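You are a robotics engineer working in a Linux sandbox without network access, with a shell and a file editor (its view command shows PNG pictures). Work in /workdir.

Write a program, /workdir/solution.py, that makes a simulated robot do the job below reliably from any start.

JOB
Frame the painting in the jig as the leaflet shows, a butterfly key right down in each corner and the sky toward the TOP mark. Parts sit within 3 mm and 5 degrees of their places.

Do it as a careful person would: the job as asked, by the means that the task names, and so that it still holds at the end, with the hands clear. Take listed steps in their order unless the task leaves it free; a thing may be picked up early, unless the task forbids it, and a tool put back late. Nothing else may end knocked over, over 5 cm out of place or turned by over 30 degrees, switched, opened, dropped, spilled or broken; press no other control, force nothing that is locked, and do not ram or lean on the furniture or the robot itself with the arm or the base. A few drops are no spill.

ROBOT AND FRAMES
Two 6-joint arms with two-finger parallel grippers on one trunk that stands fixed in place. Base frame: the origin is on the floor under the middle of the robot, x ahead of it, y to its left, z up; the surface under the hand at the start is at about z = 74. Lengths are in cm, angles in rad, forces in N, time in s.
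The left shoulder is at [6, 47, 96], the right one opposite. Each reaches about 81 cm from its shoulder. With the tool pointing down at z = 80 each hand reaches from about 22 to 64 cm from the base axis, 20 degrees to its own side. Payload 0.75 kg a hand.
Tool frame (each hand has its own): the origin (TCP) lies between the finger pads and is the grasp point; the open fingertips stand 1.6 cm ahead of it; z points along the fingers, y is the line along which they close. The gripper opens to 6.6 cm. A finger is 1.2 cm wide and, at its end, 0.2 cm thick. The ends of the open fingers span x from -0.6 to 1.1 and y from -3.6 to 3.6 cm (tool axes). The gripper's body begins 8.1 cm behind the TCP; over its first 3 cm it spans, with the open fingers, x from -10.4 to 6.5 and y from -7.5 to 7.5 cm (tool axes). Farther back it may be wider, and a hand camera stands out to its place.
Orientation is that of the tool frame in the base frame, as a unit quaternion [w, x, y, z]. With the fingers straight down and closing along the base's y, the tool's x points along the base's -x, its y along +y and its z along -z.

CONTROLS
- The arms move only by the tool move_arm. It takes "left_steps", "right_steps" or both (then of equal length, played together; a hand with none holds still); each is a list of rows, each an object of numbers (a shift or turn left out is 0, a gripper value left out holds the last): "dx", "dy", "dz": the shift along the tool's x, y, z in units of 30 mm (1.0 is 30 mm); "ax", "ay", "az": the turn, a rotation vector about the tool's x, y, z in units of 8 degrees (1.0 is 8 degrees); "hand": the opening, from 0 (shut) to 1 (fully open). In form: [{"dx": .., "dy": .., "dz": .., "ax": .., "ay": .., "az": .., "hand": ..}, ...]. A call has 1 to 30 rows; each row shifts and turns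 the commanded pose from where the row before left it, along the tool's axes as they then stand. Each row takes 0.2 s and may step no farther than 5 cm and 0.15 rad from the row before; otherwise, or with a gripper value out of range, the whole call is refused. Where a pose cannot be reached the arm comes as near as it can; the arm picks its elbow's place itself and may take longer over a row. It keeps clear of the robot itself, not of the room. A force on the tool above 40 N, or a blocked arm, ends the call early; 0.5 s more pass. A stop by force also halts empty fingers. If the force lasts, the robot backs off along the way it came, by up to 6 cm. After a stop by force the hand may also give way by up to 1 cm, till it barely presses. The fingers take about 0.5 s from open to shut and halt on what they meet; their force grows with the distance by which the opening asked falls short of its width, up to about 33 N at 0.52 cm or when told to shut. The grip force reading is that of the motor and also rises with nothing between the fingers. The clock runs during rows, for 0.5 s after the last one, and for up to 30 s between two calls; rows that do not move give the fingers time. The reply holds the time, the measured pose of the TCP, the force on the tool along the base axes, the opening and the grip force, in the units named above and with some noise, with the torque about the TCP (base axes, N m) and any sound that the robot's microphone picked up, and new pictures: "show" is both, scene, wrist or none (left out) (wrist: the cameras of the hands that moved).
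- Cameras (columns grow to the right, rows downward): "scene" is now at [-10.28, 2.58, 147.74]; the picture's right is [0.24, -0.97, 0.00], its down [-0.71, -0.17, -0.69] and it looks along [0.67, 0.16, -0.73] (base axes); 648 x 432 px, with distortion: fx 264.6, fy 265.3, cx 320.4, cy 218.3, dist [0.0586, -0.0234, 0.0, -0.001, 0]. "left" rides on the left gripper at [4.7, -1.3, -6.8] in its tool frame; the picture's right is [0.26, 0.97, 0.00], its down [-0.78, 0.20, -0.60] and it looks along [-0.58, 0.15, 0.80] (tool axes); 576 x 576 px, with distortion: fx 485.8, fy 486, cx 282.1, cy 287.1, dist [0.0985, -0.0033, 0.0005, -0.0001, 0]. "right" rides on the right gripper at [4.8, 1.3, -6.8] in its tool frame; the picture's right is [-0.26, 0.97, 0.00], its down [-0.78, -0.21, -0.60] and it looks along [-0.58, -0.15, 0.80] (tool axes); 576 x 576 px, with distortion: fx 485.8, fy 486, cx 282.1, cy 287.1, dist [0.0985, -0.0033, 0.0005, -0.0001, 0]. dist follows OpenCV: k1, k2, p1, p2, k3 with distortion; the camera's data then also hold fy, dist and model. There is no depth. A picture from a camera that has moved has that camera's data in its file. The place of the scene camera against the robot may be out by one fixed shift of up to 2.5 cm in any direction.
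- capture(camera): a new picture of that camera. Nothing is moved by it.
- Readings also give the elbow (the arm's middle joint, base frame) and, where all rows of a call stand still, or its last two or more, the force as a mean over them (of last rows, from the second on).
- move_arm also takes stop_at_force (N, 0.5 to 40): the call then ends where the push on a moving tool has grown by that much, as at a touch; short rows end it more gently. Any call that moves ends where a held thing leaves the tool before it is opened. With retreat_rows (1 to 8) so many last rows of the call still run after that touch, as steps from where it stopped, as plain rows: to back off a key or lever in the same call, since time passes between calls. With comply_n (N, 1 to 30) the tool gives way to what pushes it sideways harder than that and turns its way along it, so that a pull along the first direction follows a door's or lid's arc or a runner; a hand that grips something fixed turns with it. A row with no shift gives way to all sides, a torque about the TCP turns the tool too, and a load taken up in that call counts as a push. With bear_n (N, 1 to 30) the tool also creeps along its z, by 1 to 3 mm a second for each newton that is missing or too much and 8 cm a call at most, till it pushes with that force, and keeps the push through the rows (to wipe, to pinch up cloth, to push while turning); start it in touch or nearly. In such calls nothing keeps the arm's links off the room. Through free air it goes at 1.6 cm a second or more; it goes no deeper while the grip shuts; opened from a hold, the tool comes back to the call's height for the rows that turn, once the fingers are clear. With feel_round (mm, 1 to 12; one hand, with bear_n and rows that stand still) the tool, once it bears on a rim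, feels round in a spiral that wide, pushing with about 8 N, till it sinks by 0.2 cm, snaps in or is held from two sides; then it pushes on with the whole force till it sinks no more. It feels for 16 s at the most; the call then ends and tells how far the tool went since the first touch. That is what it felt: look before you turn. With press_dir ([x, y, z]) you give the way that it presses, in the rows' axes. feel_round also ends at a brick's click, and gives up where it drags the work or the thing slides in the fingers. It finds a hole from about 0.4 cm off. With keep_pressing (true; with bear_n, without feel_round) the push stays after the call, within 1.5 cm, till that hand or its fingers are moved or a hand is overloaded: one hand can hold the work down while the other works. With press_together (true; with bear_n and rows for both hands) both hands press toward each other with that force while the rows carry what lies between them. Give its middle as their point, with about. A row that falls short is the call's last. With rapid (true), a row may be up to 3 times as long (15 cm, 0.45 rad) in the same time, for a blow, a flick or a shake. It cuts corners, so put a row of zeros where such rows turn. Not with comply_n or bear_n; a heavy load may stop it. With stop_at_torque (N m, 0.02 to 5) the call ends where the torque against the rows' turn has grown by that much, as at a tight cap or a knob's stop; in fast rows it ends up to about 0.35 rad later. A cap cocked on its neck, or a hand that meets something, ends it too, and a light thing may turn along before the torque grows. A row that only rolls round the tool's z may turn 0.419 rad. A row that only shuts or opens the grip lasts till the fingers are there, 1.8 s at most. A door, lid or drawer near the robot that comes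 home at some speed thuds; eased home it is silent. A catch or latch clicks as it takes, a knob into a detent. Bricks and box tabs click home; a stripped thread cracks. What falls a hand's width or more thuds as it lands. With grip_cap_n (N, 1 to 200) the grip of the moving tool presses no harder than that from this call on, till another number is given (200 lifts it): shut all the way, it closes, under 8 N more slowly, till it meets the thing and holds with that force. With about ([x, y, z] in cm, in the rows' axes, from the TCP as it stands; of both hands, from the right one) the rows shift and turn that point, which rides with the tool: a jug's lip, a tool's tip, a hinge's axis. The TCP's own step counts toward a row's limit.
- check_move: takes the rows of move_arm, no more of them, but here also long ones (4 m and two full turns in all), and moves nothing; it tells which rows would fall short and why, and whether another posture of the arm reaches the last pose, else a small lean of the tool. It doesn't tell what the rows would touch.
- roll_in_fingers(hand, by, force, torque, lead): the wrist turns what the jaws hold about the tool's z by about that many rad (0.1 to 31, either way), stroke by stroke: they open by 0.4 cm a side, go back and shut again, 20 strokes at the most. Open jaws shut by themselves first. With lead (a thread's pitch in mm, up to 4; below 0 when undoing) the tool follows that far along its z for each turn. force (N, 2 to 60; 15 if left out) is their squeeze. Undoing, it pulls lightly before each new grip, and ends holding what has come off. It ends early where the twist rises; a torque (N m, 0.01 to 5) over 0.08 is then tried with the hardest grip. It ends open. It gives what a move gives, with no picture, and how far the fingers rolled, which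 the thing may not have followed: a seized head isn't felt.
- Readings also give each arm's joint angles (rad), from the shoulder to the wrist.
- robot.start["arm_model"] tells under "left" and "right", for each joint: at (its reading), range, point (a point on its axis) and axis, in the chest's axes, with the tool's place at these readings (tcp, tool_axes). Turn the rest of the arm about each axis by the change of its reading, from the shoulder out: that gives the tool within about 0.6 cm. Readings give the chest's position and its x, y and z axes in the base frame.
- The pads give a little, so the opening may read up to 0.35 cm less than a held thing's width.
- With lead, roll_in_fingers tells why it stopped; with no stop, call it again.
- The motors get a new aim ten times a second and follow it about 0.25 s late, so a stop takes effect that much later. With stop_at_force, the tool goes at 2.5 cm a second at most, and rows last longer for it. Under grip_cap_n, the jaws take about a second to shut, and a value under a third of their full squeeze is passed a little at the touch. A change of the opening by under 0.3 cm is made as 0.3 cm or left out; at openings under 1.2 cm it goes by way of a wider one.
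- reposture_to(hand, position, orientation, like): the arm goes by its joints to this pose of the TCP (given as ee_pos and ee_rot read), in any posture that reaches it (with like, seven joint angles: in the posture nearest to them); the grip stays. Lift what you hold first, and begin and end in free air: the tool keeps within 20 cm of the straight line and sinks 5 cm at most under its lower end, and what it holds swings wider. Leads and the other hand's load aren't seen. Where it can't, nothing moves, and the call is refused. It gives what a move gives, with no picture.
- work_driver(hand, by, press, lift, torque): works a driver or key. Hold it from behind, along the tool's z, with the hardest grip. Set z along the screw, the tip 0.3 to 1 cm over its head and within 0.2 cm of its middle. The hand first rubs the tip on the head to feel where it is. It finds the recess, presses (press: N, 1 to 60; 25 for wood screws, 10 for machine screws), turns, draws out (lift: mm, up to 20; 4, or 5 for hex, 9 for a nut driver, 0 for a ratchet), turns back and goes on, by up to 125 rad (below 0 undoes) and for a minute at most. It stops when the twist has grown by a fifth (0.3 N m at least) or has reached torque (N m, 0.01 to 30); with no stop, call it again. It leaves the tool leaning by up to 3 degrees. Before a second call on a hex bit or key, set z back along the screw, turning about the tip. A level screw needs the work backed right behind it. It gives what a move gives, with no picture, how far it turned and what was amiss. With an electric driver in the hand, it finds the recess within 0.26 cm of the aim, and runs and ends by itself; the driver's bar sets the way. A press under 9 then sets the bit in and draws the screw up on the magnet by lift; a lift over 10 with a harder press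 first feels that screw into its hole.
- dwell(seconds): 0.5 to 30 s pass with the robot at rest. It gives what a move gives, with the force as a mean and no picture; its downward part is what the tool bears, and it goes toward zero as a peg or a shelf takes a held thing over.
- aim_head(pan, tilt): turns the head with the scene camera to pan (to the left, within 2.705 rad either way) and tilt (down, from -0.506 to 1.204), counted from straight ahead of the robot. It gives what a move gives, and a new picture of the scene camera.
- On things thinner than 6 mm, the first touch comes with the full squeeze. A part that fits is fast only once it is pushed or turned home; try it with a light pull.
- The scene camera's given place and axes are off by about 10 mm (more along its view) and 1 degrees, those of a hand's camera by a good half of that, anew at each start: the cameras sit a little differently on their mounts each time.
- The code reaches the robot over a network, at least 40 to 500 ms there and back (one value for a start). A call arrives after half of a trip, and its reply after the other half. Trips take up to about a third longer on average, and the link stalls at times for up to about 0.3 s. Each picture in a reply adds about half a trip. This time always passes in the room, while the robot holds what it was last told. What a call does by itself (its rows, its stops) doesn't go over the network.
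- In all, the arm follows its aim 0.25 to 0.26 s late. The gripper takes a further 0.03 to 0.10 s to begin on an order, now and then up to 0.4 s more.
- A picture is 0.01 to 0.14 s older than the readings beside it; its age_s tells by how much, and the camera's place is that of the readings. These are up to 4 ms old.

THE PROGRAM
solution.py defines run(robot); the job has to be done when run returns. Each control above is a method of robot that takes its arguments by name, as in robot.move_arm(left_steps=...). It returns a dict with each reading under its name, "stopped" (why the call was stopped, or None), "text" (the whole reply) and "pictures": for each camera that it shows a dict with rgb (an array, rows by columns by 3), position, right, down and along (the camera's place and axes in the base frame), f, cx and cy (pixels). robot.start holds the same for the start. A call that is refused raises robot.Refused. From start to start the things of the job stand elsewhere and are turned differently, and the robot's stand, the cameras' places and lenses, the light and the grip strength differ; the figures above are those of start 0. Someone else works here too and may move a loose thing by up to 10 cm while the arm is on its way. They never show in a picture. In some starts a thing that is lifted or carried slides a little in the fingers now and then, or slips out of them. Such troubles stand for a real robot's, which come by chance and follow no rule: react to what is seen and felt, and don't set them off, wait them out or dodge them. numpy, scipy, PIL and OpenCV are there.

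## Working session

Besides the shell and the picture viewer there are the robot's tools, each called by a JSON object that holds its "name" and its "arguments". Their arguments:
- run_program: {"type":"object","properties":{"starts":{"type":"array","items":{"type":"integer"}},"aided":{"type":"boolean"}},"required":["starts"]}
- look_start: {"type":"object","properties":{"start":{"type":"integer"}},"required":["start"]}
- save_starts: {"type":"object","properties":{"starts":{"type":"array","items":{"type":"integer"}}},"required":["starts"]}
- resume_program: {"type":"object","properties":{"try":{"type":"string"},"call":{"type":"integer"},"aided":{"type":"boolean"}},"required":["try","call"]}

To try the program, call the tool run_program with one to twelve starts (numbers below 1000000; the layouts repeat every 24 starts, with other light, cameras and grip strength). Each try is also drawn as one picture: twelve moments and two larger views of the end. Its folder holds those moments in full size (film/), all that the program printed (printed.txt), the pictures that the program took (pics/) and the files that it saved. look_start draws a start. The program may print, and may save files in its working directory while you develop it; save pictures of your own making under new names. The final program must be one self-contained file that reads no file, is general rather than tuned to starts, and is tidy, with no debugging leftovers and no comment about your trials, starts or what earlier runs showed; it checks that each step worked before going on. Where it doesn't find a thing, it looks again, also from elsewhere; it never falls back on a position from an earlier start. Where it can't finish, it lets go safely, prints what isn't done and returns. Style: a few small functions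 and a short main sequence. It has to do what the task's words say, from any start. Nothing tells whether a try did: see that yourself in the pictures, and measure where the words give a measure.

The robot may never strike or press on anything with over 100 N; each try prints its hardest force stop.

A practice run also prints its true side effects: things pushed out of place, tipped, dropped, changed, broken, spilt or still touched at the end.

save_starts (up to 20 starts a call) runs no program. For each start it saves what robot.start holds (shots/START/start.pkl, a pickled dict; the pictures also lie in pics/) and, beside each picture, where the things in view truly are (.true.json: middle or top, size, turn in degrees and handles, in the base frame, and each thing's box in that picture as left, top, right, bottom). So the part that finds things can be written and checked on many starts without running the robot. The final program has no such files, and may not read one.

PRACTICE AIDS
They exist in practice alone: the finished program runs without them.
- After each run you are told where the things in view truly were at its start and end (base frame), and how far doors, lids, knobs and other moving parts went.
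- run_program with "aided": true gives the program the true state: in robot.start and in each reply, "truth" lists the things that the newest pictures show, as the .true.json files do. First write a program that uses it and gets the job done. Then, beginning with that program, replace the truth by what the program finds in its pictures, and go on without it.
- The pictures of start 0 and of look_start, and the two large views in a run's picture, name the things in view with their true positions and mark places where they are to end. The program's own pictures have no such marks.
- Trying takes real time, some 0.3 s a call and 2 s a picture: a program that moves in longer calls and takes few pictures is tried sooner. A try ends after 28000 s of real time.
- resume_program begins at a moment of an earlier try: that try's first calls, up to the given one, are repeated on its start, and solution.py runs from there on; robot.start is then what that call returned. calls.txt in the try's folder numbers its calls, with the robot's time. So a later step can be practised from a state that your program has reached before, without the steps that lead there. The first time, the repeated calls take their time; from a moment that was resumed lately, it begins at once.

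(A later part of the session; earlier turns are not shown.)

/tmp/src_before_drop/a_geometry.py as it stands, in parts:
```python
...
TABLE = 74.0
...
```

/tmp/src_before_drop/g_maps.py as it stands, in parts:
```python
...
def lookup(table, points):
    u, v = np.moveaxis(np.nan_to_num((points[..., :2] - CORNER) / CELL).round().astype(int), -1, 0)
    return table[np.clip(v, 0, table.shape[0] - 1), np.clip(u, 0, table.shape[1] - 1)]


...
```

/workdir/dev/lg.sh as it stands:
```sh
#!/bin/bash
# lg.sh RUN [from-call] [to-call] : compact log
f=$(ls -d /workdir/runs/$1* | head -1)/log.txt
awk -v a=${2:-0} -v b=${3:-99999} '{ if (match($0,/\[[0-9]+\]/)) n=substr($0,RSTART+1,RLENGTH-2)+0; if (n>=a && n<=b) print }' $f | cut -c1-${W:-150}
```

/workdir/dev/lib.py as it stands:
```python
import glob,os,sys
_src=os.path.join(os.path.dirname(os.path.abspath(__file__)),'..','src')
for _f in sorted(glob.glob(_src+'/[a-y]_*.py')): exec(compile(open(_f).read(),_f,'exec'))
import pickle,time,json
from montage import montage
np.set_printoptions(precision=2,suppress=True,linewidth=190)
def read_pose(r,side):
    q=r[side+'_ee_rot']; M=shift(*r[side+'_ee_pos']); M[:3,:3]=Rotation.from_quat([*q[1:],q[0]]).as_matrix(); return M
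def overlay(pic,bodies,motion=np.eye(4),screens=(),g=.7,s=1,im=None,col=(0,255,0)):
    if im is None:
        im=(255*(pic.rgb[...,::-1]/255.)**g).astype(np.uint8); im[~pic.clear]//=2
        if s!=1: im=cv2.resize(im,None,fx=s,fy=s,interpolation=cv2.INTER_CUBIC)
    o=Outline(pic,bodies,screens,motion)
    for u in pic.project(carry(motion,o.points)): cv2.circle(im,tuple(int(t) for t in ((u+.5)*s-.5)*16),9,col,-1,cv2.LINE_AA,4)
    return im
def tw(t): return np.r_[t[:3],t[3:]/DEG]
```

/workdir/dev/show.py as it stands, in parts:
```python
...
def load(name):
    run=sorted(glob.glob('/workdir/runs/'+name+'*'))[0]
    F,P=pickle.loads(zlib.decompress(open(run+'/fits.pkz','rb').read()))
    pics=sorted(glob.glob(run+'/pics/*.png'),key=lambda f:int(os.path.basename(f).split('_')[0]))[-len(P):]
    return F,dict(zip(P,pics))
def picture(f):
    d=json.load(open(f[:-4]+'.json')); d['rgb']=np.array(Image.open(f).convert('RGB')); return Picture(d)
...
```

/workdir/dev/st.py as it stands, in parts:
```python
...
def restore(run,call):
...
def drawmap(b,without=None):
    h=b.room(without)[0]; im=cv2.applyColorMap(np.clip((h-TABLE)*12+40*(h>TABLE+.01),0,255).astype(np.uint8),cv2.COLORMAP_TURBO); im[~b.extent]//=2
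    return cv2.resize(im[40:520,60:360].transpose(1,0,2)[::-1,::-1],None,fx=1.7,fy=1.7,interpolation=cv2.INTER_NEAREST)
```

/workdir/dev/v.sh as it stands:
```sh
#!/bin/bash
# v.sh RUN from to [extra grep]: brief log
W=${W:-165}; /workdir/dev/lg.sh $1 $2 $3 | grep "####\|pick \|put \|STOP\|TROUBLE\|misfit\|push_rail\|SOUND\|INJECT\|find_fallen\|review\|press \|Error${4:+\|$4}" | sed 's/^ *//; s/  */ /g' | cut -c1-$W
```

```bash
cd /workdir; dev/lg.sh 032_start83 375 404 | grep -v "=align" | sed 's/^ *//; s/  */ /g' | cut -c1-170 | head -50; python3 dev/show.py 032_start83 399 404 cols=2
```

```text
[375] put bottom left key (39.17 7.77 75.80 y45.4 t0.0)
[377] =route r q[ 0.99 0.89 1. -0.09 0.85 -2.92] miss [ -6. -13. 18. -1. -8. 0.]
[380] =to r 2.1 off [-0.04 0.24 0.05] [-0. 0. 0.4] F[1. 1. 1.]
[383] =to r 0.9 off [-0.16 -0.05 0.11] [ 0.3 0. -0.4] F[1. 0. 3.]
[385] =to r 0.9 off [0.08 0.16 0.04] [ 0. -0.2 0.2] F[-1. 0. 3.]
[387] =to r 0.9 off [-0.05 0. 0.09] [ 0.2 0.3 -0.2] F[-0. 0. 3.]
[390] =to r 0.9 off [ 0.07 -0.01 0.01] [-0.1 -0.2 -0.1] F[ 0. -0. 3.]
[391] TROUBLE the right hand cannot reach there
[391] #### fill bottom left key t=802 real=892
[392] put table (33.00 12.00 74.00 y75.0 t0.0)
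[394] STOP stopped in row 6 (right hand): the held thing left the tool; the commanded pose is now the measured one [] 6.6 0.0
[395] TROUBLE the key slipped out
[395] #### fill bottom left key t=813 real=907
[395] let_go (38.59 8.25 80.30 y13.7 t16.0)
[396] =fingers_to 1.10 -> 1.10
[397] find_fallen key [38.75 8.1 81.07]
[398] =route r q[ 1.08 0.83 1.04 -0.48 0.92 -2.22] miss [-2. -0. -5. 5. -1. -7.]
[399] =spot barn panel 0.17@25,10,-45 0.03@29,13,15 0.01@36,8,60 0.01@35,-0,-120
[399] =spot spruce panel 0.03@29,9,-15 0.02@36,6,60 0.02@25,5,-60 0.01@34,-2,-150
[399] =spot rail 0.34@36,9,-130 0.31@35,12,10 0.28@28,7,120 0.27@35,10,-110
[399] =spot key 0.30@36,9,0 0.20@36,6,0 0.19@36,3,0 0.17@36,1,0
[399] =is_new_part False s0.65 n123 clear -0.03
[399] =check_part False (39.19 7.69 75.80 y-134.4 t0.0) mid [39.19 7.69 76.6 ] []
[399] =is_new_part False s0.50 n94 clear -0.60
[399] =check_part False (36.54 9.36 75.14 y-0.3 t18.3) mid [36.7 9.17 75.9 ] []
[399] =check_part False (37.94 8.33 78.45 y-71.7 t158.9) mid [37.84 8.6 77.7 ] []
[399] =check_part False (36.90 10.11 74.55 y-87.8 t79.4) mid [36.12 10.01 74.7 ] []
[399] =check_part False (23.97 5.90 73.90 y90.0 t0.0) mid [23.97 5.9 74.7 ] []
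[399] =is_new_part False s0.58 n71 clear -0.39
[399] =check_part False (36.00 7.79 76.77 y-91.1 t95.2) mid [36.8 7.81 76.7 ] []
[399] =check_part False (35.69 6.12 76.24 y-88.4 t115.5) mid [36.41 6.07 75.9 ] []
[399] =check_part False (35.47 0.21 75.97 y-91.1 t95.2) mid [36.27 0.23 75.9 ] []
[399] =is_new_part False s0.54 n88 clear -0.45
[399] =check_part False (35.46 3.24 75.97 y-91.1 t95.2) mid [36.25 3.27 75.9 ] []
[399] =is_new_part False s0.50 n131 clear -0.10
[399] =check_part False (44.13 4.66 77.28 y90.0 t90.0) mid [44.13 5.46 77.28] []
[400] =route r q[-0.15 -0.52 2.19 0. 1.47 -0.15] miss [-9. 6. 2. -3. 0. -6.]
[401] =route l q[0.6 0.76 0.93 0.61 1.41 1.55] miss [ -0. 2. -10. -7. 7. 6.]
[402] =spot barn panel 0.14@24,11,45 0.06@37,12,90 0.03@42,12,15 0.03@27,7,-45
[402] =spot spruce panel 0.07@37,12,90 0.04@24,3,-60 0.03@42,12,15 0.02@32,11,180
[402] =spot rail 0.43@39,8,80 0.36@35,15,70 0.31@41,9,0 0.27@37,17,-120
[402] =spot key 0.44@36,11,0 0.41@23,9,0 0.41@23,12,0 0.40@23,7,0
[402] =check_part False (23.35 6.90 74.00 y0.0 t0.0)
[402] =is_new_part False s0.79 n96 clear 0.02
[402] =check_part False (39.20 7.68 75.80 y-134.4 t0.0) mid [39.2 7.68 76.6 ] []
[402] =is_new_part False s0.56 n45 clear -0.52
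[402] =check_part False (35.77 8.70 75.97 y-91.1 t95.2) mid [36.57 8.72 75.9 ] []
[402] =is_new_part False s0.59 n57 clear -0.01
[402] =check_part False (39.03 10.68 77.74 y158.3 t93.0) mid [38.96 9.89 77.7 ] []
[402] =is_new_part False s0.55 n60 clear -0.15
```

View /workdir/runs/032_start83/film.png

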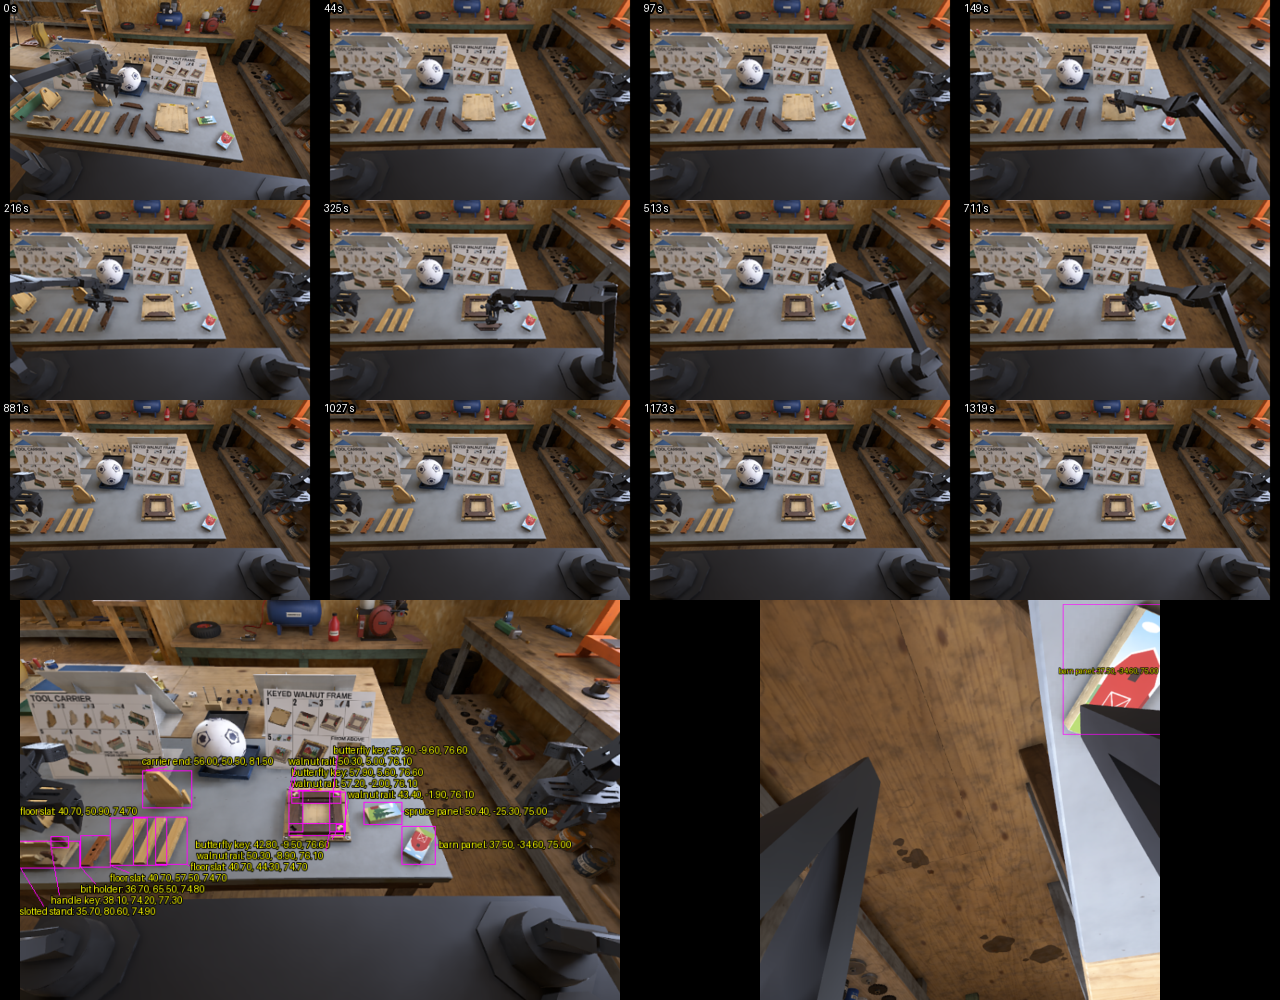

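```bash
cd /workdir; W=190 dev/v.sh 032_start76 40 290 "inspect\|=survey\|=route" | grep -v "press " | awk '/fill right rail/{f=1} f' | cut -c1-170 | grep -v "^\[[0-9]*\] inspect" | awk 'NR<14 || NR>58' | head -60
```

```text
[158] #### fill right rail t=337 real=375
[159] =route l q[-0.15 -0.52 2.19 0. 1.47 -0.15] miss [ 3. 1. 11. -2. -9. 1.]
[160] =route r q[-0.15 -0.52 2.19 0. 1.47 -0.15] miss [-3. 13. -5. -2. -4. 1.]
[161] =survey (49.37 -2.51 75.20 y0.3 t0.0)b?[ 40.4 -34. ] s?[31.6 -3.6] r?[38.2 37.7] k?[ 56. -33.8] k?[ 52.4 -23.8] k?[ 60.6 -20. ] k?[ 56.8 -19.4] k?[53.6 42. ] k?[62.
[162] =route l q[ 0.46 0.41 1.56 -0.11 1.68 -0.21] miss [-2. -2. 4. 6. -8. 4.]
[163] =inspect b?[ 40.4 -34. ] s?[31.6 -3.6] k?[ 56. -33.8] k?[ 52.4 -23.8] k?[ 60.6 -20. ] k?[ 56.8 -19.4] k?[53.6 42. ] k?[62. 28.4]
[164] =route l q[ 0.95 0.51 1.29 -0.22 1.81 -0.44] miss [ -4. -13. 22. 1. -17. 3.]
[165] =inspect b?[ 40.4 -34. ] k?[ 56. -33.8] k?[ 52.4 -23.8] k?[ 60.6 -20. ] k?[ 56.8 -19.4] k?[53.6 42. ] k?[62. 28.4] s?[31.6 -3.6]
[166] =route l q[ 0.58 0.2 1.78 -0.22 1.64 -0.41] miss [ 1. 0. 3. 3. -3. 1.]
[167] =inspect b?[ 40.4 -34. ] k?[ 56. -33.8] k?[ 52.4 -23.8] k?[ 60.6 -20. ] k?[ 56.8 -19.4] k?[53.6 42. ] k?[62. 28.4] s?[31.6 -3.6] r[37.7 38.9]
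[168] =route l q[ 0.77 0.63 1.08 -0.5 1.57 -1.27] miss [ -6. -12. 19. 3. -7. 0.]
[169] =inspect b?[ 40.4 -34. ] k?[ 56. -33.8] k?[ 52.4 -23.8] k?[ 60.6 -20. ] k?[ 56.8 -19.4] k?[53.6 42. ] k?[62. 28.4] s?[31.6 -3.6] r[37.7 38.9]
[170] =route l q[ 0.27 0.14 1.84 0.01 1.16 -0.07] miss [-1. -5. 7. -0. -1. 3.]
[215] =inspect r[37.7 38.9] s[32.2 -3.8] k[ 60.5 -20. ] k[ 52.6 -23.7] b[ 40.3 -34.3] k[ 55.8 -33.7] k[ 56.4 -19.5]
[216] =route l q[-0.15 -0.52 2.19 0. 1.47 -0.15] miss [-20. 2. -2. -0. 3. -15.]
[217] =route r q[ 0.91 0.65 1.03 -0.11 1.96 -0.13] miss [ -8. 6. -17. -0. 10. -7.]
[218] =inspect r[37.7 38.9] s[32.2 -3.8] k[ 60.5 -20. ] k[ 52.6 -23.7] b[ 40.3 -34.3] k[ 55.8 -33.7] k[ 56.4 -19.5]
[219] =route r q[ 0.82 0.68 0.99 -0.54 1.62 -1.25] miss [-1. -2. 6. 5. -1. 1.]
[220] =inspect r[37.7 38.9] s[32.2 -3.8] k[ 60.5 -19.9] k[ 52.5 -23.5] b[ 40.3 -34.3] k[ 55.8 -33.7] k[ 56.3 -19.4]
[221] =route r q[ 0.55 0.67 1.06 -0.07 1.23 0.22] miss [-2. 4. -4. 0. 2. -2.]
[222] =inspect r[37.7 38.9] s[32.2 -3.8] k[ 60.4 -19.9] k[ 52.5 -23.5] b[ 40.3 -34.3] k[ 55.8 -33.7] k[ 56.3 -19.4]
[223] =route r q[0.45 0.32 1.59 0.01 1.74 0.11] miss [ 7. 5. -8. -3. 3. 10.]
[224] =inspect r[37.7 38.9] s[32.2 -3.8] k[ 60.4 -19.9] k[ 52.6 -23.6] b[ 40.2 -34.3] k[ 55.8 -33.7] k[ 56.3 -19.4]
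[225] =route r q[ 0.5 0.56 1.21 -0.45 1.7 -0.87] miss [ 2. 1. 1. 3. -0. 4.]
[226] =inspect r[37.7 38.9] s[32.2 -3.8] k[ 60.5 -20. ] k[ 52.5 -23.6] b[ 40.2 -34.3] k[ 55.7 -33.6] k[ 56.3 -19.4]
[227] =route r q[ 0.26 0.58 1.17 -0.39 0.97 -2.38] miss [ 1. 3. -7. 1. 10. -1.]
[228] =inspect r[37.7 38.9] s[32.2 -3.8] k[ 60.5 -20. ] k[ 52.6 -23.6] b[ 40.2 -34.3] k[ 55.8 -33.6] k[ 56.4 -19.4]
[228] #### fill right rail t=587 real=770
[229] =route l q[-0.15 -0.52 2.19 0. 1.47 -0.15] miss [-14. -12. 2. -2. 0. -9.]
[230] =route r q[-0.15 -0.52 2.19 0. 1.47 -0.15] miss [ 4. 11. 1. 0. -2. 6.]
[231] =survey (49.37 -2.51 75.20 y0.3 t0.0)r[37.7 38.9] s[32.2 -3.8] k[ 60.5 -20. ] k[ 52.6 -23.6] b[ 40.2 -34.3] k[ 55.8 -33.6] k[ 56.4 -19.4]
[231] pick left rail (37.71 38.94 74.00 y177.5 t0.0) tilt -10 x 0.1 w 3.0
[232] =route l q[ 0.34 0.32 1.98 -0.08 1.03 0.36] miss [-0. -9. 15. 1. -5. -0.]
[238] STOP stopped in row 11 (left hand): the force on the tool passed its limit at 42 N (the readings are from after the stop); the commanded pose is now the measured on
[239] TROUBLE the left arm was stopped: stopped in row 11 (left hand): the force on the tool passed its limit at 42 N (the readings are from after the stop); the commande
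[239] #### fill right rail t=622 real=812
[240] pick left rail (37.83 38.94 74.00 y177.6 t0.0) tilt -10 x 0.1 w 3.0
[241] =route l q[ 0.34 0.32 1.97 -0.07 1.03 0.35] miss [ 1. 2. 4. -3. -4. 1.]
[248] STOP stopped in row 11 (left hand): the force on the tool passed its limit at 40 N (the readings are from after the stop); the commanded pose is now the measured on
[249] TROUBLE the left arm was stopped: stopped in row 11 (left hand): the force on the tool passed its limit at 40 N (the readings are from after the stop); the commande
[249] #### fill right rail t=648 real=849
[250] pick left rail (37.83 38.91 74.00 y177.5 t0.0) tilt -18 x 0.1 w 3.0
[251] =route l q[ 0.33 0.46 1.77 -0.07 1.28 0.35] miss [ 2. 5. -6. -5. 2. 3.]
[270] put table (37.00 14.00 74.00 y45.0 t0.0)
[272] =route l q[ 0.94 0.47 1.84 -0.44 0.77 -1.07] miss [ -3. -5. -13. -1. 3. -5.]
[282] pick right rail (37.15 13.98 74.00 y45.3 t0.0) tilt -24 x -4.5 w 3.0
[283] =route l q[-0.15 -0.52 2.19 0. 1.47 -0.15] miss [ 3. 7. 3. -0. -6. 6.]
[285] =route r q[ 1.22 0.92 0.92 -0.28 0.91 -2.58] miss [ -2. 6. -10. -1. 11. 4.]
```

```bash
cd /workdir; for r in 75 76 79 81 82; do echo == $r; W=150 dev/v.sh 032_start$r 380 900 "=line_up\|=on\|let_go\|=bear" | awk '/put spruce/{f=1} f' | sed 's/truth \[\]//' | head -22; done
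```

```text
== 75
[457] put spruce panel (48.08 -5.26 76.00 y-0.1 t0.0)
[467] =line_up (47.99 -5.30 77.30 y0.1 t0.4) 
[468] =on r 0.0 off [-0.08 -0. -0.07] [-0.2 0.6 -0.1] F[-5. -5. 1.]
[468] let_go (47.95 -5.24 76.58 y-0.0 t0.7)
[471] =misfit [0.16 0.43] off (0.04 0.05 0.24 y0.5 t1.9) []
[471] press 14 [47.94 -5.18 78.24]
[478] =on r 0.0 off [ 0.12 -0.02 -0.17] [-0.2 0.1 -0.2] F[1. 2. 1.]
[480] =bear 77.91 [48.02 -5.23 77.94]
[483] =misfit [0.39 0.34] off (0.32 0.03 0.21 y0.3 t1.1) []
[483] press 20 [48.39 -5.2 78.21]
[489] =on r 0.0 off [ 0.06 -0.04 -0.16] [ 0. 0. -0.3] F[1. 2. 2.]
[491] =bear 77.87 [48.42 -5.28 77.91]
[494] =misfit [0.3 0.28] off (0.21 0.04 0.14 y0.6 t1.3) []
[494] #### fill spruce panel t=1004 real=1250
[494] =misfit [0.3 0.28] off (0.21 0.04 0.14 y0.6 t1.3) []
[497] =misfit [0.1 0. ] off (-0.04 0.00 0.00 y0.6 t0.0) []
[499] #### end t=1017 real=1261
== 76
[559] put spruce panel (49.40 -5.55 76.00 y0.3 t0.0)
[574] =line_up (49.36 -5.55 77.26 y0.6 t0.4) 
[575] =on r 0.0 off [0.1 0.11 0.13] [ 0.5 -0.1 -0. ] F[1. 1. 2.]
[575] let_go (49.45 -5.39 76.78 y0.4 t0.5)
[578] =misfit [0.12 0.25] off (0.10 0.03 0.18 y-0.1 t0.6) []
[578] press 14 [49.43 -5.5 78.18]
[586] =on r 0.0 off [-0.08 -0.06 -0.19] [-0.1 -0. 0. ] F[-3. -4. 2.]
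[588] =bear 77.95 [49.38 -5.41 78.02]
[591] =misfit [0.13 0.24] off (0.12 0.04 0.17 y-0.1 t0.6) []
[591] press 20 [49.46 -5.47 78.17]
[597] =on r 0.0 off [-0.11 -0.1 -0.16] [-0.2 0.3 0. ] F[-1. -3. 3.]
[599] =bear 77.94 [49.4 -5.51 77.99]
[602] =misfit [0.16 0.31] off (0.15 0.06 0.21 y-0.0 t0.8) []
[602] #### fill spruce panel t=1355 real=1559
[602] =misfit [0.16 0.31] off (0.15 0.06 0.21 y-0.0 t0.8) []
[605] =misfit [0.08 0. ] off (-0.06 0.03 0.00 y-0.2 t0.0) []
[607] #### end t=1368 real=1568
== 79
[440] put spruce panel (45.61 -12.90 76.00 y-0.0 t0.0)
[448] =line_up (45.55 -12.87 77.23 y-0.0 t0.2) 
[449] =on r 0.0 off [-0.11 0.1 0.06] [ 0.2 0.1 -0.1] F[-3. -4. 1.]
[449] let_go (45.46 -12.78 76.71 y-0.1 t0.2)
[452] =misfit [0.23 0.22] off (0.22 0.03 0.20 y-0.1 t0.2) []
[452] press 14 [ 45.82 -12.83 78.2 ]
[460] =on r 0.0 off [-0.01 -0.02 -0.25] [-0. -0.2 0.1] F[ 1. -2. 2.]
[462] =bear 77.89 [ 45.8 -12.86 77.93]
[465] =misfit [0.21 0.17] off (0.20 0.02 0.16 y-0.1 t0.2) []
[465] press 20 [ 45.8 -12.82 78.16]
[472] =on r 0.0 off [-0.01 -0.01 -0.22] [-0. -0.1 -0.2] F[0. 1. 4.]
[474] =bear 77.86 [ 45.79 -12.84 77.93]
[477] =misfit [0.2 0.17] off (0.20 0.04 0.16 y-0.0 t0.2) []
[477] #### fill spruce panel t=932 real=1099
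[477] =misfit [0.2 0.17] off (0.20 0.04 0.16 y-0.0 t0.2) []
[481] =misfit [0.08 0. ] off (-0.07 0.00 0.00 y0.1 t0.0) []
[483] #### end t=946 real=1113
== 81
[488] put spruce panel (48.11 -6.27 76.00 y0.1 t0.0)
[490] STOP stopped in row 18 (right hand): the held thing left the tool; the commanded pose is now the measured one [] 6.56 0.0
[491] TROUBLE the spruce panel slipped out
[491] #### fill spruce panel t=1054 real=1209
[491] let_go (38.22 -0.48 81.94 y-141.5 t26.3)
[493] find_fallen spruce panel [37.97 -0.85 82.83]
[495] =find_fallen ['(36.68 0.81 76.33 y-166.1 t22.0) mid [36.31 0.73 77.25]'] | 
[495] pick right spruce panel (36.68 0.81 76.33 y-166.1 t22.0) tilt -10 x -1.4 w 5.8
[504] =on r 0.0 off [-0.07 -0.03 0.02] [-0.2 -0.1 0.5] F[-4. -6. 1.]
[506] put spruce panel (48.15 -6.23 76.00 y0.1 t0.0)
[524] =line_up (48.14 -6.24 77.28 y0.6 t0.3) 
[525] =on r 0.0 off [0.13 0.17 0.24] [ 0.2 -0. 0.5] F[-2. -1. 1.]
[525] let_go (48.23 -6.02 76.89 y0.6 t0.3)
[528] =misfit [0.54 1.2 ] off (0.48 0.19 1.07 y0.2 t1.1) []
[528] #### fill spruce panel t=1132 real=1293
[528] =misfit [0.54 1.2 ] off (0.48 0.19 1.07 y0.2 t1.1) []
[528] pick right spruce panel (48.53 -6.07 77.07 y0.5 t1.1) tilt -24 x 0.1 w 5.8
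[536] =on r 0.0 off [0.02 0.02 0.1 ] [ 0.3 -0.2 -0. ] F[-4. -2. 1.]
[538] put spruce panel (48.12 -6.23 76.00 y0.1 t0.0)
[550] =line_up (48.17 -6.22 77.25 y0.1 t0.2) 
[551] =on r 0.0 off [0.05 0.12 0.01] [ 0.2 -0.1 0.1] F[-3. -5. 1.]
[551] let_go (48.17 -6.08 76.66 y0.2 t0.3)
== 82
[571] put spruce panel (44.05 -13.00 76.00 y-0.5 t0.0)
[578] =line_up (44.04 -13.08 77.19 y-0.5 t0.6) 
[579] =on r 0.0 off [-0.01 -0.05 0.02] [-0.1 0.2 -0.2] F[1. 1. 0.]
[579] let_go (44.06 -13.06 76.67 y-0.6 t0.2)
[582] =misfit [0.4 0.41] off (-0.33 0.13 0.27 y-0.2 t1.2) []
[582] press 14 [ 43.71 -12.91 78.27]
[587] =on r 0.0 off [ 0.07 -0.17 -0.26] [ 0.4 -0.1 -0.1] F[-1. 0. 1.]
[589] =bear 77.92 [ 43.7 -13.17 77.95]
[592] =misfit [0.44 0.41] off (-0.38 0.11 0.27 y-0.2 t1.3) []
[592] press 20 [ 43.67 -12.92 78.27]
[597] =on r 0.0 off [ 0.04 -0.06 -0.21] [ 0. 0.1 -0.1] F[1. 1. 2.]
[599] =bear 77.90 [ 43.67 -13.05 77.91]
[602] =misfit [0.44 0.41] off (-0.38 0.11 0.26 y-0.2 t1.3) []
[602] #### fill spruce panel t=1362 real=1476
[602] =misfit [0.44 0.41] off (-0.38 0.11 0.26 y-0.2 t1.3) []
[605] =misfit [0.16 0. ] off (-0.13 0.01 0.00 y-0.4 t0.0) []
[607] #### end t=1375 real=1485
```

```bash
cd /workdir; dev/lg.sh 032_start76 231 270 | sed 's/^ *//; s/  */ /g' | cut -c1-130 | head -64; python3 dev/show.py 032_start76 233 235 cols=2
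```

```text
[231] =survey (49.37 -2.51 75.20 y0.3 t0.0)r[37.7 38.9] s[32.2 -3.8] k[ 60.5 -20. ] k[ 52.6 -23.6] b[ 40.2 -34.3] k[ 55.8 -33.6] k
[231] pick left rail (37.71 38.94 74.00 y177.5 t0.0) tilt -10 x 0.1 w 3.0
[232] =route l q[ 0.34 0.32 1.98 -0.08 1.03 0.36] miss [-0. -9. 15. 1. -5. -0.]
[233] =align JRRR pic233 s0.00 n0 d[0. 0. 0.] r[0. 0. 0.]
[233] =align R pic233 s0.83 n390 d[ 0.11 0.02 -0.05] r[0.5 0.1 0. ]
[233] =check_part True (37.84 38.94 74.00 y177.5 t0.0)
[235] =to l 3.2 off [ 0.32 -0.17 -0.1 ] [-0. -0.3 -0.2] F[-1. 1. 0.]
[236] =align JRRR pic236 s0.00 n0 d[0. 0. 0.] r[0. 0. 0.]
[236] =align R pic236 s0.77 n362 d[-0. 0.01 0.04] r[ 0.3 -0. 0.1]
[236] =check_part True (37.83 38.94 74.00 y177.6 t0.0)
[237] =to l 1.1 off [-0.08 0.02 -0.13] [ 0.2 0.3 -0. ] F[-2. 1. 2.]
[238] STOP stopped in row 11 (left hand): the force on the tool passed its limit at 42 N (the readings are from after the stop); t
[239] TROUBLE the left arm was stopped: stopped in row 11 (left hand): the force on the tool passed its limit at 42 N (the reading
[239] #### fill right rail t=622 real=812
[240] pick left rail (37.83 38.94 74.00 y177.6 t0.0) tilt -10 x 0.1 w 3.0
[241] =route l q[ 0.34 0.32 1.97 -0.07 1.03 0.35] miss [ 1. 2. 4. -3. -4. 1.]
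[242] =align JRRR pic242 s0.00 n0 d[0. 0. 0.] r[0. 0. 0.]
[242] =align R pic242 s0.82 n397 d[ 0.08 -0.01 -0.03] r[ 0.4 0.1 -0.1]
[242] =check_part True (37.93 38.91 74.00 y177.5 t0.0)
[244] =to l 3.2 off [ 0.12 -0.25 -0.08] [-0. -0.2 -0.4] F[-2. 1. 2.]
[245] =align JRRR pic245 s0.00 n0 d[0. 0. 0.] r[0. 0. 0.]
[245] =align R pic245 s0.77 n440 d[-0.06 -0.02 0.06] r[ 0. -0.3 -0. ]
[245] =check_part True (37.83 38.91 74.00 y177.5 t0.0)
[247] =to l 1.1 off [-0.03 0.24 -0.04] [-0.1 -0.2 0.2] F[-3. 1. 1.]
[248] STOP stopped in row 11 (left hand): the force on the tool passed its limit at 40 N (the readings are from after the stop); t
[249] TROUBLE the left arm was stopped: stopped in row 11 (left hand): the force on the tool passed its limit at 40 N (the reading
[249] #### fill right rail t=648 real=849
[250] pick left rail (37.83 38.91 74.00 y177.5 t0.0) tilt -18 x 0.1 w 3.0
[251] =route l q[ 0.33 0.46 1.77 -0.07 1.28 0.35] miss [ 2. 5. -6. -5. 2. 3.]
[252] =align JRRR pic252 s0.00 n0 d[0. 0. 0.] r[0. 0. 0.]
[252] =align R pic252 s0.81 n433 d[ 0.09 0.03 -0.06] r[0.8 0.1 0.1]
[252] =check_part True (37.93 38.91 74.00 y177.6 t0.0)
[254] =to l 3.2 off [-0.26 0.05 -0.21] [0.1 0.3 0.1] F[ 0. -0. 1.]
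[255] =align JRRR pic255 s0.00 n0 d[0. 0. 0.] r[0. 0. 0.]
[255] =align R pic255 s0.78 n488 d[-0. 0.02 0.05] r[ 0.3 0. -0. ]
[255] =check_part True (37.92 38.92 74.00 y177.6 t0.0)
[256] =to l 1.0 off [ 0.03 -0.14 0.12] [ 0.1 0.1 -0.2] F[ 0. -1. 2.]
[257] learn_height 0.87
[257] =learn_height 0.30 F[-12.6, 2.9, 37.5]
[260] =to l 1.0 off [0.13 0.04 0.2 ] [-0.3 -0.1 -0.1] F[-0. -0. 2.]
[261] =align JRRR pic261 s0.00 n0 d[0. 0. 0.] r[0. 0. 0.]
[261] =align R pic261 s0.73 n370 d[ 0. 0.02 -0.26] r[-0. -0.1 -0.1]
[261] =check_part True (38.01 38.93 74.00 y177.5 t0.0)
[263] =to l 1.0 off [ 0.13 0.09 -0.12] [-0.1 0.1 0.1] F[ 1. -0. 2.]
[265] =to l 1.0 off [-0.15 -0.16 -0.06] [ 0. 0. -0.3] F[ 0. -1. 2.]
[267] =to l 1.0 off [ 0.04 -0.09 0.08] [ 0.1 -0.1 -0.1] F[ 0. -0. 2.]
[267] on l 1.0 off [ 0.04 -0.09 0.08] [ 0.1 -0.1 -0.1] F[ 0. -0. 2.]
[268] =on l 0.0 off [ 0.06 -0.03 0.07] [ 0.2 -0.2 0.1] F[ 0. -0. 2.]
[269] =fingers_to 0.00 -> 2.95
[270] put table (37.00 14.00 74.00 y45.0 t0.0)Traceback (most recent call last):
  File "/workdir/dev/show.py", line 19, in <module>
    pic=picture(files[c]); fits=[f for f in F if f[0]==c]
                ~~~~~^^^
KeyError: 235
```

View /workdir/dev/m.png

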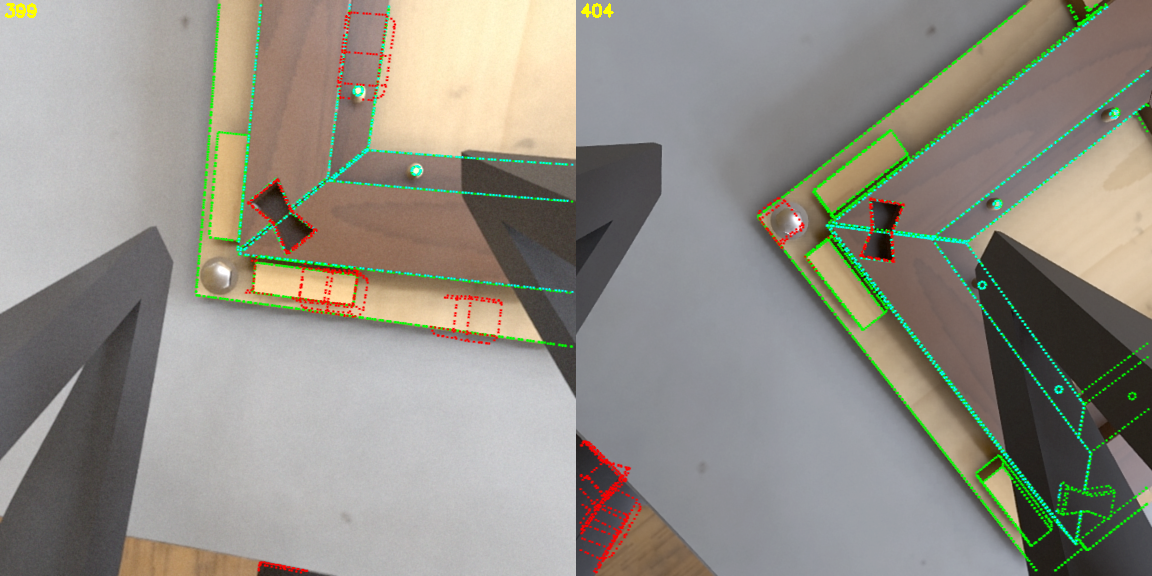

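```bash
cd /workdir/dev; cat > t_map.py <<'E'
from st import *
from show import load,picture
ims=[]
for run,c in (('032_start76',228),('032_start75',0),('032_start80',0)):
    if not c: c=sorted(int(f.split('_')[-1][:-4]) for f in glob.glob('/workdir/runs/%s/state_*.pkz'%run))[2]
    b=restore(run,c); ims.append(drawmap(b)[:, :480])
    print(run,(lookup(b.obstacles,np.array([[38,y,0] for y in np.arange(38,56,1.0)]))-TABLE).round(0), (lookup(b.obstacles,np.array([[x,44,0] for x in np.arange(26,62,2.0)]))-TABLE).round(0))
F,files=load('032_start76'); ims+=[cv2.resize(picture(files[c]).rgb[...,::-1],(510,510)) for c in (163,167)]
cv2.imwrite('m.png',np.hstack([ims[0],ims[3],ims[4]]))
E
python3 t_map.py
```

```text
032_start76 [0. 0. 0. 5. 5. 5. 4. 2. 1. 0. 4. 4. 4. 3. 1. 0. 6. 6.] [ 0.  0.  4.  4.  4.  4.  4.  4.  4.  4.  4.  3.  1.  0. 28. 28. 28. 28.]
032_start75 [0. 0. 0. 6. 6. 6. 5. 4. 2. 1. 4. 5. 4. 4. 3. 1. 0. 6.] [ 0.  0.  5.  5.  6.  5.  5.  5.  5.  5.  4.  2.  0.  0. 28.  6.  5.  0.]
032_start80 [0. 0. 0. 0. 0. 6. 6. 6. 4. 3. 1. 0. 4. 4. 4. 3. 1. 1.] [ 0.  0.  5.  6.  7.  6.  6.  6.  6.  6.  6.  4.  0.  0. 28. 28.  0.  0.]
```

View /workdir/dev/m.png

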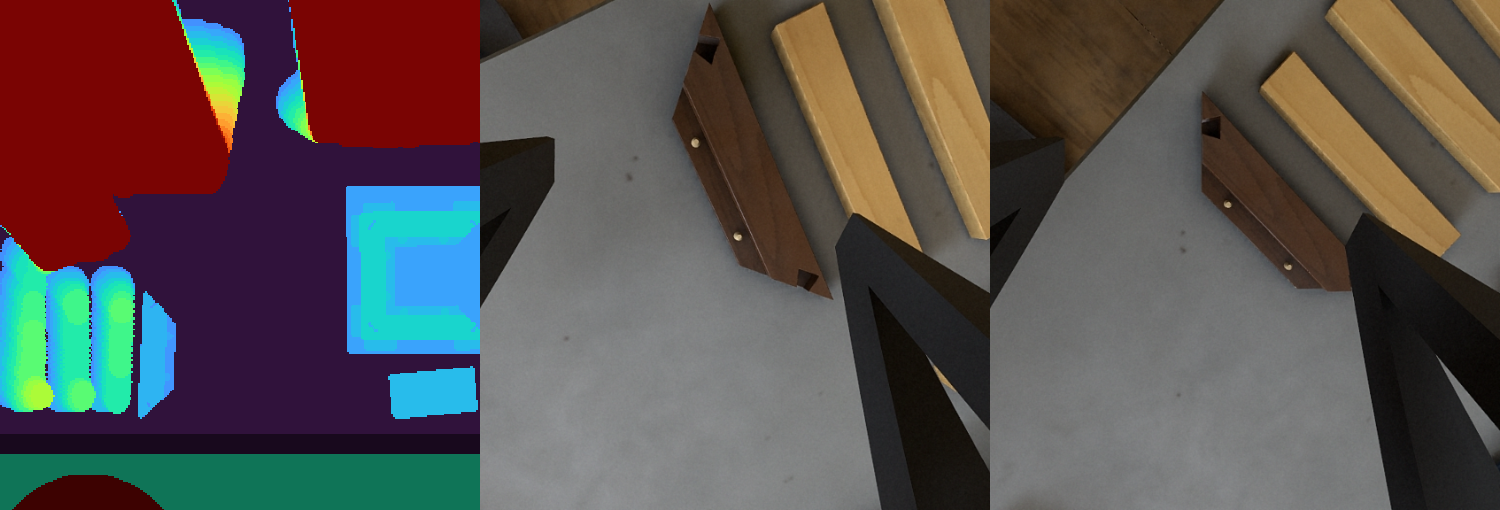

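```bash
cd /workdir; for rc in "73 176" "76 270"; do set -- $rc; dev/lg.sh 032_start$1 $(($2-2)) $(($2+8)) | grep "=align R \|fingers_to\|let_go" | sed 's/^ *//; s/  */ /g' | cut -c1-110 | head -9; done; grep -h "pick .* w 3.1" runs/032*/log.txt | cut -c1-100; W=230 dev/v.sh 032_start82 370 500 | grep -v "press\|misfit"; W=230 dev/v.sh 032_start78 260 510 | grep -v "press\|misfit"
```

```text
[175] =fingers_to 0.00 -> 3.12
[177] =align R pic177 s0.41 n436 d[0.07 0.07 0.03] r[-0.8 -2.1 0.5]
[177] =align R pic177 s0.76 n458 d[ 0.34 -0.29 -0.45] r[ -5.9 -10.4 0.4]
[177] =align R pic177 s0.94 n30 d[-0.01 -0.01 0. ] r[-0. -0. -0.]
[177] =align R pic177 s0.96 n14 d[ 0. -0.01 0. ] r[-0. 0. -0.]
[177] =align R pic177 s0.94 n32 d[-0.01 -0.01 0. ] r[ 0. 0. -0.]
[177] =align R pic177 s0.88 n42 d[-0. 0.01 0. ] r[ 0. 0. -0.1]
[180] =align R pic180 s0.83 n458 d[-0. 0.01 -0.02] r[-0. 0.1 0. ]
[182] =align R pic182 s0.80 n458 d[-0. 0.01 -0.02] r[0. 0.1 0. ]
[269] =fingers_to 0.00 -> 2.95
[271] =align R pic271 s0.82 n327 d[ 0.01 -0.04 0. ] r[0.5 0.1 0.1]
[273] =align R pic273 s0.80 n324 d[-0.11 0. -0.1 ] r[1.7 1.3 0.1]
[273] =align R pic273 s0.92 n19 d[-0.05 -0.13 0.03] r[-0. -0. 0.1]
[273] =align R pic273 s0.89 n21 d[-0.04 -0.14 0. ] r[0. 0. 0.2]
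[276] =align R pic276 s0.79 n324 d[-0.1 0. -0.1] r[1.7 1.3 0.1]
[161] pick left rail (59.44 21.75 74.00 y-120.3 t0.0) tilt -10 x -0.1 w 3.1
[133] pick left rail (57.34 21.29 74.00 y-94.7 t0.0) tilt 0 x 0.0 w 3.1
[135] pick left rail (52.25 21.51 74.00 y-79.6 t0.0) tilt -10 x -0.1 w 3.1
[376] STOP stopped in row 4 (right hand): the held thing left the tool; the commanded pose is now the measured one [] 4.01 0.0
[377] TROUBLE the key slipped out
[377] #### fill bottom left key t=848 real=952
[379] find_fallen key [ 62.09 -21.93 76.06]
[382] =find_fallen ['(61.77 -21.57 74.00 y15.0 t0.0) mid [ 61.77 -21.57 74.8 ]'] | truth []
[382] pick right key (61.77 -21.57 74.00 y15.0 t0.0) tilt -24 x 0.1 w 1.0
[387] TROUBLE the key is not where it was
[387] #### fill bottom left key t=888 real=1023
[390] pick right key (61.76 -21.57 74.00 y14.6 t0.0) tilt -24 x 0.1 w 1.0
[394] TROUBLE the key is not where it was
[394] #### fill bottom left key t=912 real=1056
[397] pick right key (61.78 -21.56 74.00 y14.4 t0.0) tilt -24 x 0.1 w 1.0
[416] TROUBLE the grip on the key failed
[416] #### fill bottom left key t=967 real=1106
[417] pick right key (61.79 -21.59 74.00 y15.3 t0.0) tilt -30 x 0.2 w 1.0
[419] TROUBLE the key is not where it was
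[419] #### fill bottom left key t=977 real=1125
[424] pick right key (61.94 -22.99 74.65 y19.7 t90.0) tilt -0 x 0.0 w 1.6
[441] put table (29.00 10.00 74.65 y105.0 t90.0)
[452] pick left key (29.06 10.27 74.65 y104.8 t90.0) tilt -60 x 0.0 w 2.2
[472] put table (39.00 28.00 74.13 y165.0 t15.0)
[483] pick left key (39.06 28.21 74.00 y165.1 t0.0) tilt -24 x -0.0 w 2.2
[498] put bottom left key (36.58 -2.49 75.80 y45.1 t0.0)
[273] STOP stopped in row 4 (left hand): the held thing left the tool; the commanded pose is now the measured one [] 0.0 3.2
[274] TROUBLE the key slipped out
[274] #### fill top left key t=608 real=756
[276] find_fallen key [35.04 4.25 76.15]
[278] =find_fallen ['(35.81 4.18 74.65 y54.6 t90.0) mid [36.46 3.72 74.65]'] | truth []
[278] pick right key (59.25 -19.15 74.00 y17.7 t0.0) tilt -10 x 0.1 w 1.0
[295] put table (35.00 8.00 74.00 y30.0 t0.0)
[301] STOP stopped in row 6 (right hand): the held thing left the tool; the commanded pose is now the measured one [] 6.6 0.0
[302] TROUBLE the key slipped out
[302] #### fill top left key t=689 real=866
[304] find_fallen key [35.37 8.03 76.2 ]
[306] =find_fallen ['(35.79 4.18 74.65 y54.7 t90.0) mid [36.45 3.72 74.65]', '(35.42 7.88 74.00 y28.8 t0.0) mid [35.42 7.88 74.8 ]'] | truth []
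[306] pick left key (35.42 7.88 74.00 y28.8 t0.0) tilt 28 x -0.2 w 1.0
[326] put top left key (60.39 5.58 75.80 y134.4 t0.0)
[349] #### fill bottom right key t=801 real=985
[349] pick right key (67.28 -15.93 74.00 y26.8 t0.0) tilt 28 x 0.2 w 1.0
[365] put bottom right key (45.04 -9.44 75.80 y-45.3 t0.0)
[392] #### fill bottom left key t=896 real=1095
[392] pick right key (35.79 4.18 74.65 y54.7 t90.0) tilt 60 x 0.0 w 2.2
[409] put table (65.00 -36.00 74.13 y30.0 t15.0)
[424] pick right key (65.18 -36.07 74.00 y29.5 t0.0) tilt 20 x 0.1 w 1.0
[444] put bottom left key (45.08 5.67 75.80 y44.4 t0.0)
[465] TROUBLE the key slipped out
[465] #### fill bottom left key t=1046 real=1250
[467] find_fallen key [45.01 5.44 77.7 ]
[469] =find_fallen ['(45.19 5.48 76.83 y-135.4 t7.4) mid [45.2 5.37 77.62]'] | truth []
[482] #### fill barn panel t=1088 real=1292
[485] pick right barn panel (43.52 -21.69 74.00 y159.1 t0.0) tilt -35 x 0.2 w 5.8
[494] put barn panel (52.66 1.02 76.00 y-0.1 t0.0)
[503] STOP stopped in row 7 (right hand): the held thing left the tool; the commanded pose is now the measured one [] 6.6 0.0
[504] TROUBLE the barn panel slipped out
[504] #### fill barn panel t=1146 real=1345
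[506] find_fallen barn panel [52.53 1.16 78.33]
[508] =find_fallen ['(52.68 1.04 75.90 y-0.2 t1.8) mid [52.69 1.01 76.9 ]'] | truth []
```

```bash
cd /workdir; dev/lg.sh 032_start82 379 424 | grep "=align K\|check_part\|is_new\|stands\|fingers_to\|learn_h" | sed 's/^ *//; s/  */ /g' | cut -c1-100 | awk -F']' '{c=$1; if (c!=last) {printf "\n%s] ", c; last=c}; s=$0; sub(/^\[[0-9]*\] /,"",s); if (s ~ /=align K/) {split(s,a," "); printf "%s/%s ", a[4],a[5]} else printf "{%s} ", s}'; ls runs/032_start82/pics | awk -F_ '$1>378 && $1<425' | tr '\n' ' '
```

```text
[382] s0.64/n106 s0.64/n103 s0.36/n114 s0.37/n120 s0.27/n108 s0.18/n109 s0.39/n104 s0.35/n103 s0.33/n72 s0.46/n99 {=is_new_part True s0.64 n103 clear -0.01} {=check_part True (61.77 -21.57 74.00 y15.0 t0.0)} 
[384] s0.57/n129 s0.46/n123 {=check_part True (61.76 -21.59 74.00 y14.9 t0.0)} 
[387] s0.51/n158 s0.43/n149 {=check_part False (61.76 -21.59 74.00 y14.9 t0.0)} 
[390] s0.66/n119 s0.66/n119 s0.32/n133 s0.33/n131 s0.30/n119 s0.17/n116 s0.43/n111 s0.39/n109 s0.40/n86 s0.53/n116 {=is_new_part True s0.66 n119 clear -0.03} {=check_part True (61.76 -21.57 74.00 y14.6 t0.0)} s0.41/n148 s0.30/n141 s0.35/n136 s0.37/n138 s0.37/n140 s0.42/n122 s0.28/n142 s0.36/n120 s0.36/n115 s0.41/n128 {=check_part False (66.36 -27.59 74.00 y0.0 t0.0)} 
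[392] s0.63/n125 s0.49/n119 {=check_part True (61.77 -21.58 74.00 y14.9 t0.0)} 
[394] s0.52/n158 s0.44/n146 {=check_part False (61.77 -21.58 74.00 y14.9 t0.0)} 
[397] s0.70/n120 s0.70/n119 s0.35/n132 s0.33/n130 s0.31/n120 s0.17/n121 s0.45/n109 s0.41/n111 s0.39/n85 s0.53/n115 {=is_new_part True s0.70 n120 clear -0.03} {=check_part True (61.78 -21.56 74.00 y14.4 t0.0)} s0.41/n150 s0.28/n143 s0.36/n137 s0.37/n140 s0.37/n140 s0.41/n128 s0.38/n113 s0.29/n140 s0.34/n122 s0.39/n134 {=check_part False (66.37 -27.58 74.00 y0.0 t0.0)} 
[399] s0.60/n124 s0.46/n117 {=check_part True (61.77 -21.58 74.00 y15.1 t0.0)} 
[402] s0.55/n152 s0.47/n145 {=check_part True (61.79 -21.59 74.00 y15.3 t0.0)} 
[404] {learn_height 0.04} {=learn_height 0.01 F[-10.1, -3.6, 13.0]} 
[408] s0.51/n174 s0.41/n163 {=check_part False (61.79 -21.59 74.00 y15.3 t0.0)} 
[412] {=fingers_to 0.00 -> 1.01} 
[413] {=fingers_to 1.61 -> 1.60} 
[414] {=fingers_to 0.00 -> 0.00} 
[415] {=fingers_to 2.40 -> 2.39} 
[419] s0.20/n140 s0.16/n127 {=check_part False (61.79 -21.59 74.00 y15.3 t0.0)} 
[421] s0.41/n115 s0.40/n116 s0.37/n127 s0.38/n140 s0.24/n114 s0.22/n128 s0.76/n96 s0.61/n69 s0.48/n67 s0.50/n99 {=is_new_part True s0.76 n96 clear 0.04} {=check_part True (61.94 -22.99 74.65 y19.7 t90.0) mid [ 62.21 -23.75 74.65] []} s0.39/n150 s0.30/n142 s0.37/n137 s0.39/n139 s0.39/n140 s0.43/n125 s0.30/n141 s0.36/n123 s0.35/n117 s0.42/n127 {=check_part False (66.39 -27.59 74.00 y0.0 t0.0)} 382_right.json 382_right.png 385_right.json 385_right.png 388_right.json 388_right.png 391_right.json 391_right.png 396_right.json 396_right.png 405_right.json 405_right.png 407_right.json 407_right.png 409_right.json 409_right.png 415_right.json 415_right.png 
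```

```bash
cd /workdir; cat dev/show.py | sed -n 8,40p; python3 dev/show.py 032_start82 387 402 408 w=K s=2 cols=3
```

```text
    run=sorted(glob.glob('/workdir/runs/'+name+'*'))[0]
    F,P=pickle.loads(zlib.decompress(open(run+'/fits.pkz','rb').read()))
    pics=sorted(glob.glob(run+'/pics/*.png'),key=lambda f:int(os.path.basename(f).split('_')[0]))[-len(P):]
    return F,dict(zip(P,pics))
def picture(f):
    d=json.load(open(f[:-4]+'.json')); d['rgb']=np.array(Image.open(f).convert('RGB')); return Picture(d)
def bodies(l): return [Body(SH[n],p) for n,p in l]
if __name__=='__main__':
    opt=dict(a.split('=') for a in sys.argv[2:] if '=' in a); calls=[int(a) for a in sys.argv[2:] if '=' not in a]
    F,files=load(sys.argv[1]); ims=[]; s=float(opt.get('s',1))
    for c in calls:
        pic=picture(files[c]); fits=[f for f in F if f[0]==c]
        im=cv2.resize((255*(pic.rgb[...,::-1]/255.)**.75).astype(np.uint8),None,fx=s,fy=s,interpolation=cv2.INTER_CUBIC); mid=pic.size/2
        best={}
        for f in fits:
            key=(''.join(n for n,_ in f[3]),tuple((f[3][0][1][:2,3]/3).round()))
            if key not in best or f[6][1]>best[key][6][1]: best[key]=f
        for (names,_),f in best.items():
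            pic.pose=f[1]; col={'J':(0,255,0),'R':(255,255,0),'K':(0,0,255),'P':(255,0,255),'F':(0,255,255)}[names[0]]
            if names[0]==opt.get('w'): mid=pic.project(carry(f[6][0]@f[3][0][1],SH[names[0]].points.mean(0)))
            if opt.get('o','1')!='0' and (opt.get('o','1')=='1' or names[0] in opt['o']): overlay(pic,bodies(f[3]),f[6][0],bodies(f[4]),s=s,im=im,col=col)
        if 'c' in opt:
            h=int(opt['c']); u,v=np.clip(mid,h,pic.size-h); im=im[int((v-h)*s):int((v+h)*s),int((u-h)*s):int((u+h)*s)]
        ims.append(im)
    montage(ims,int(opt.get('cols',min(3,len(ims)))),'/workdir/dev/m.png',1.0,calls)
```

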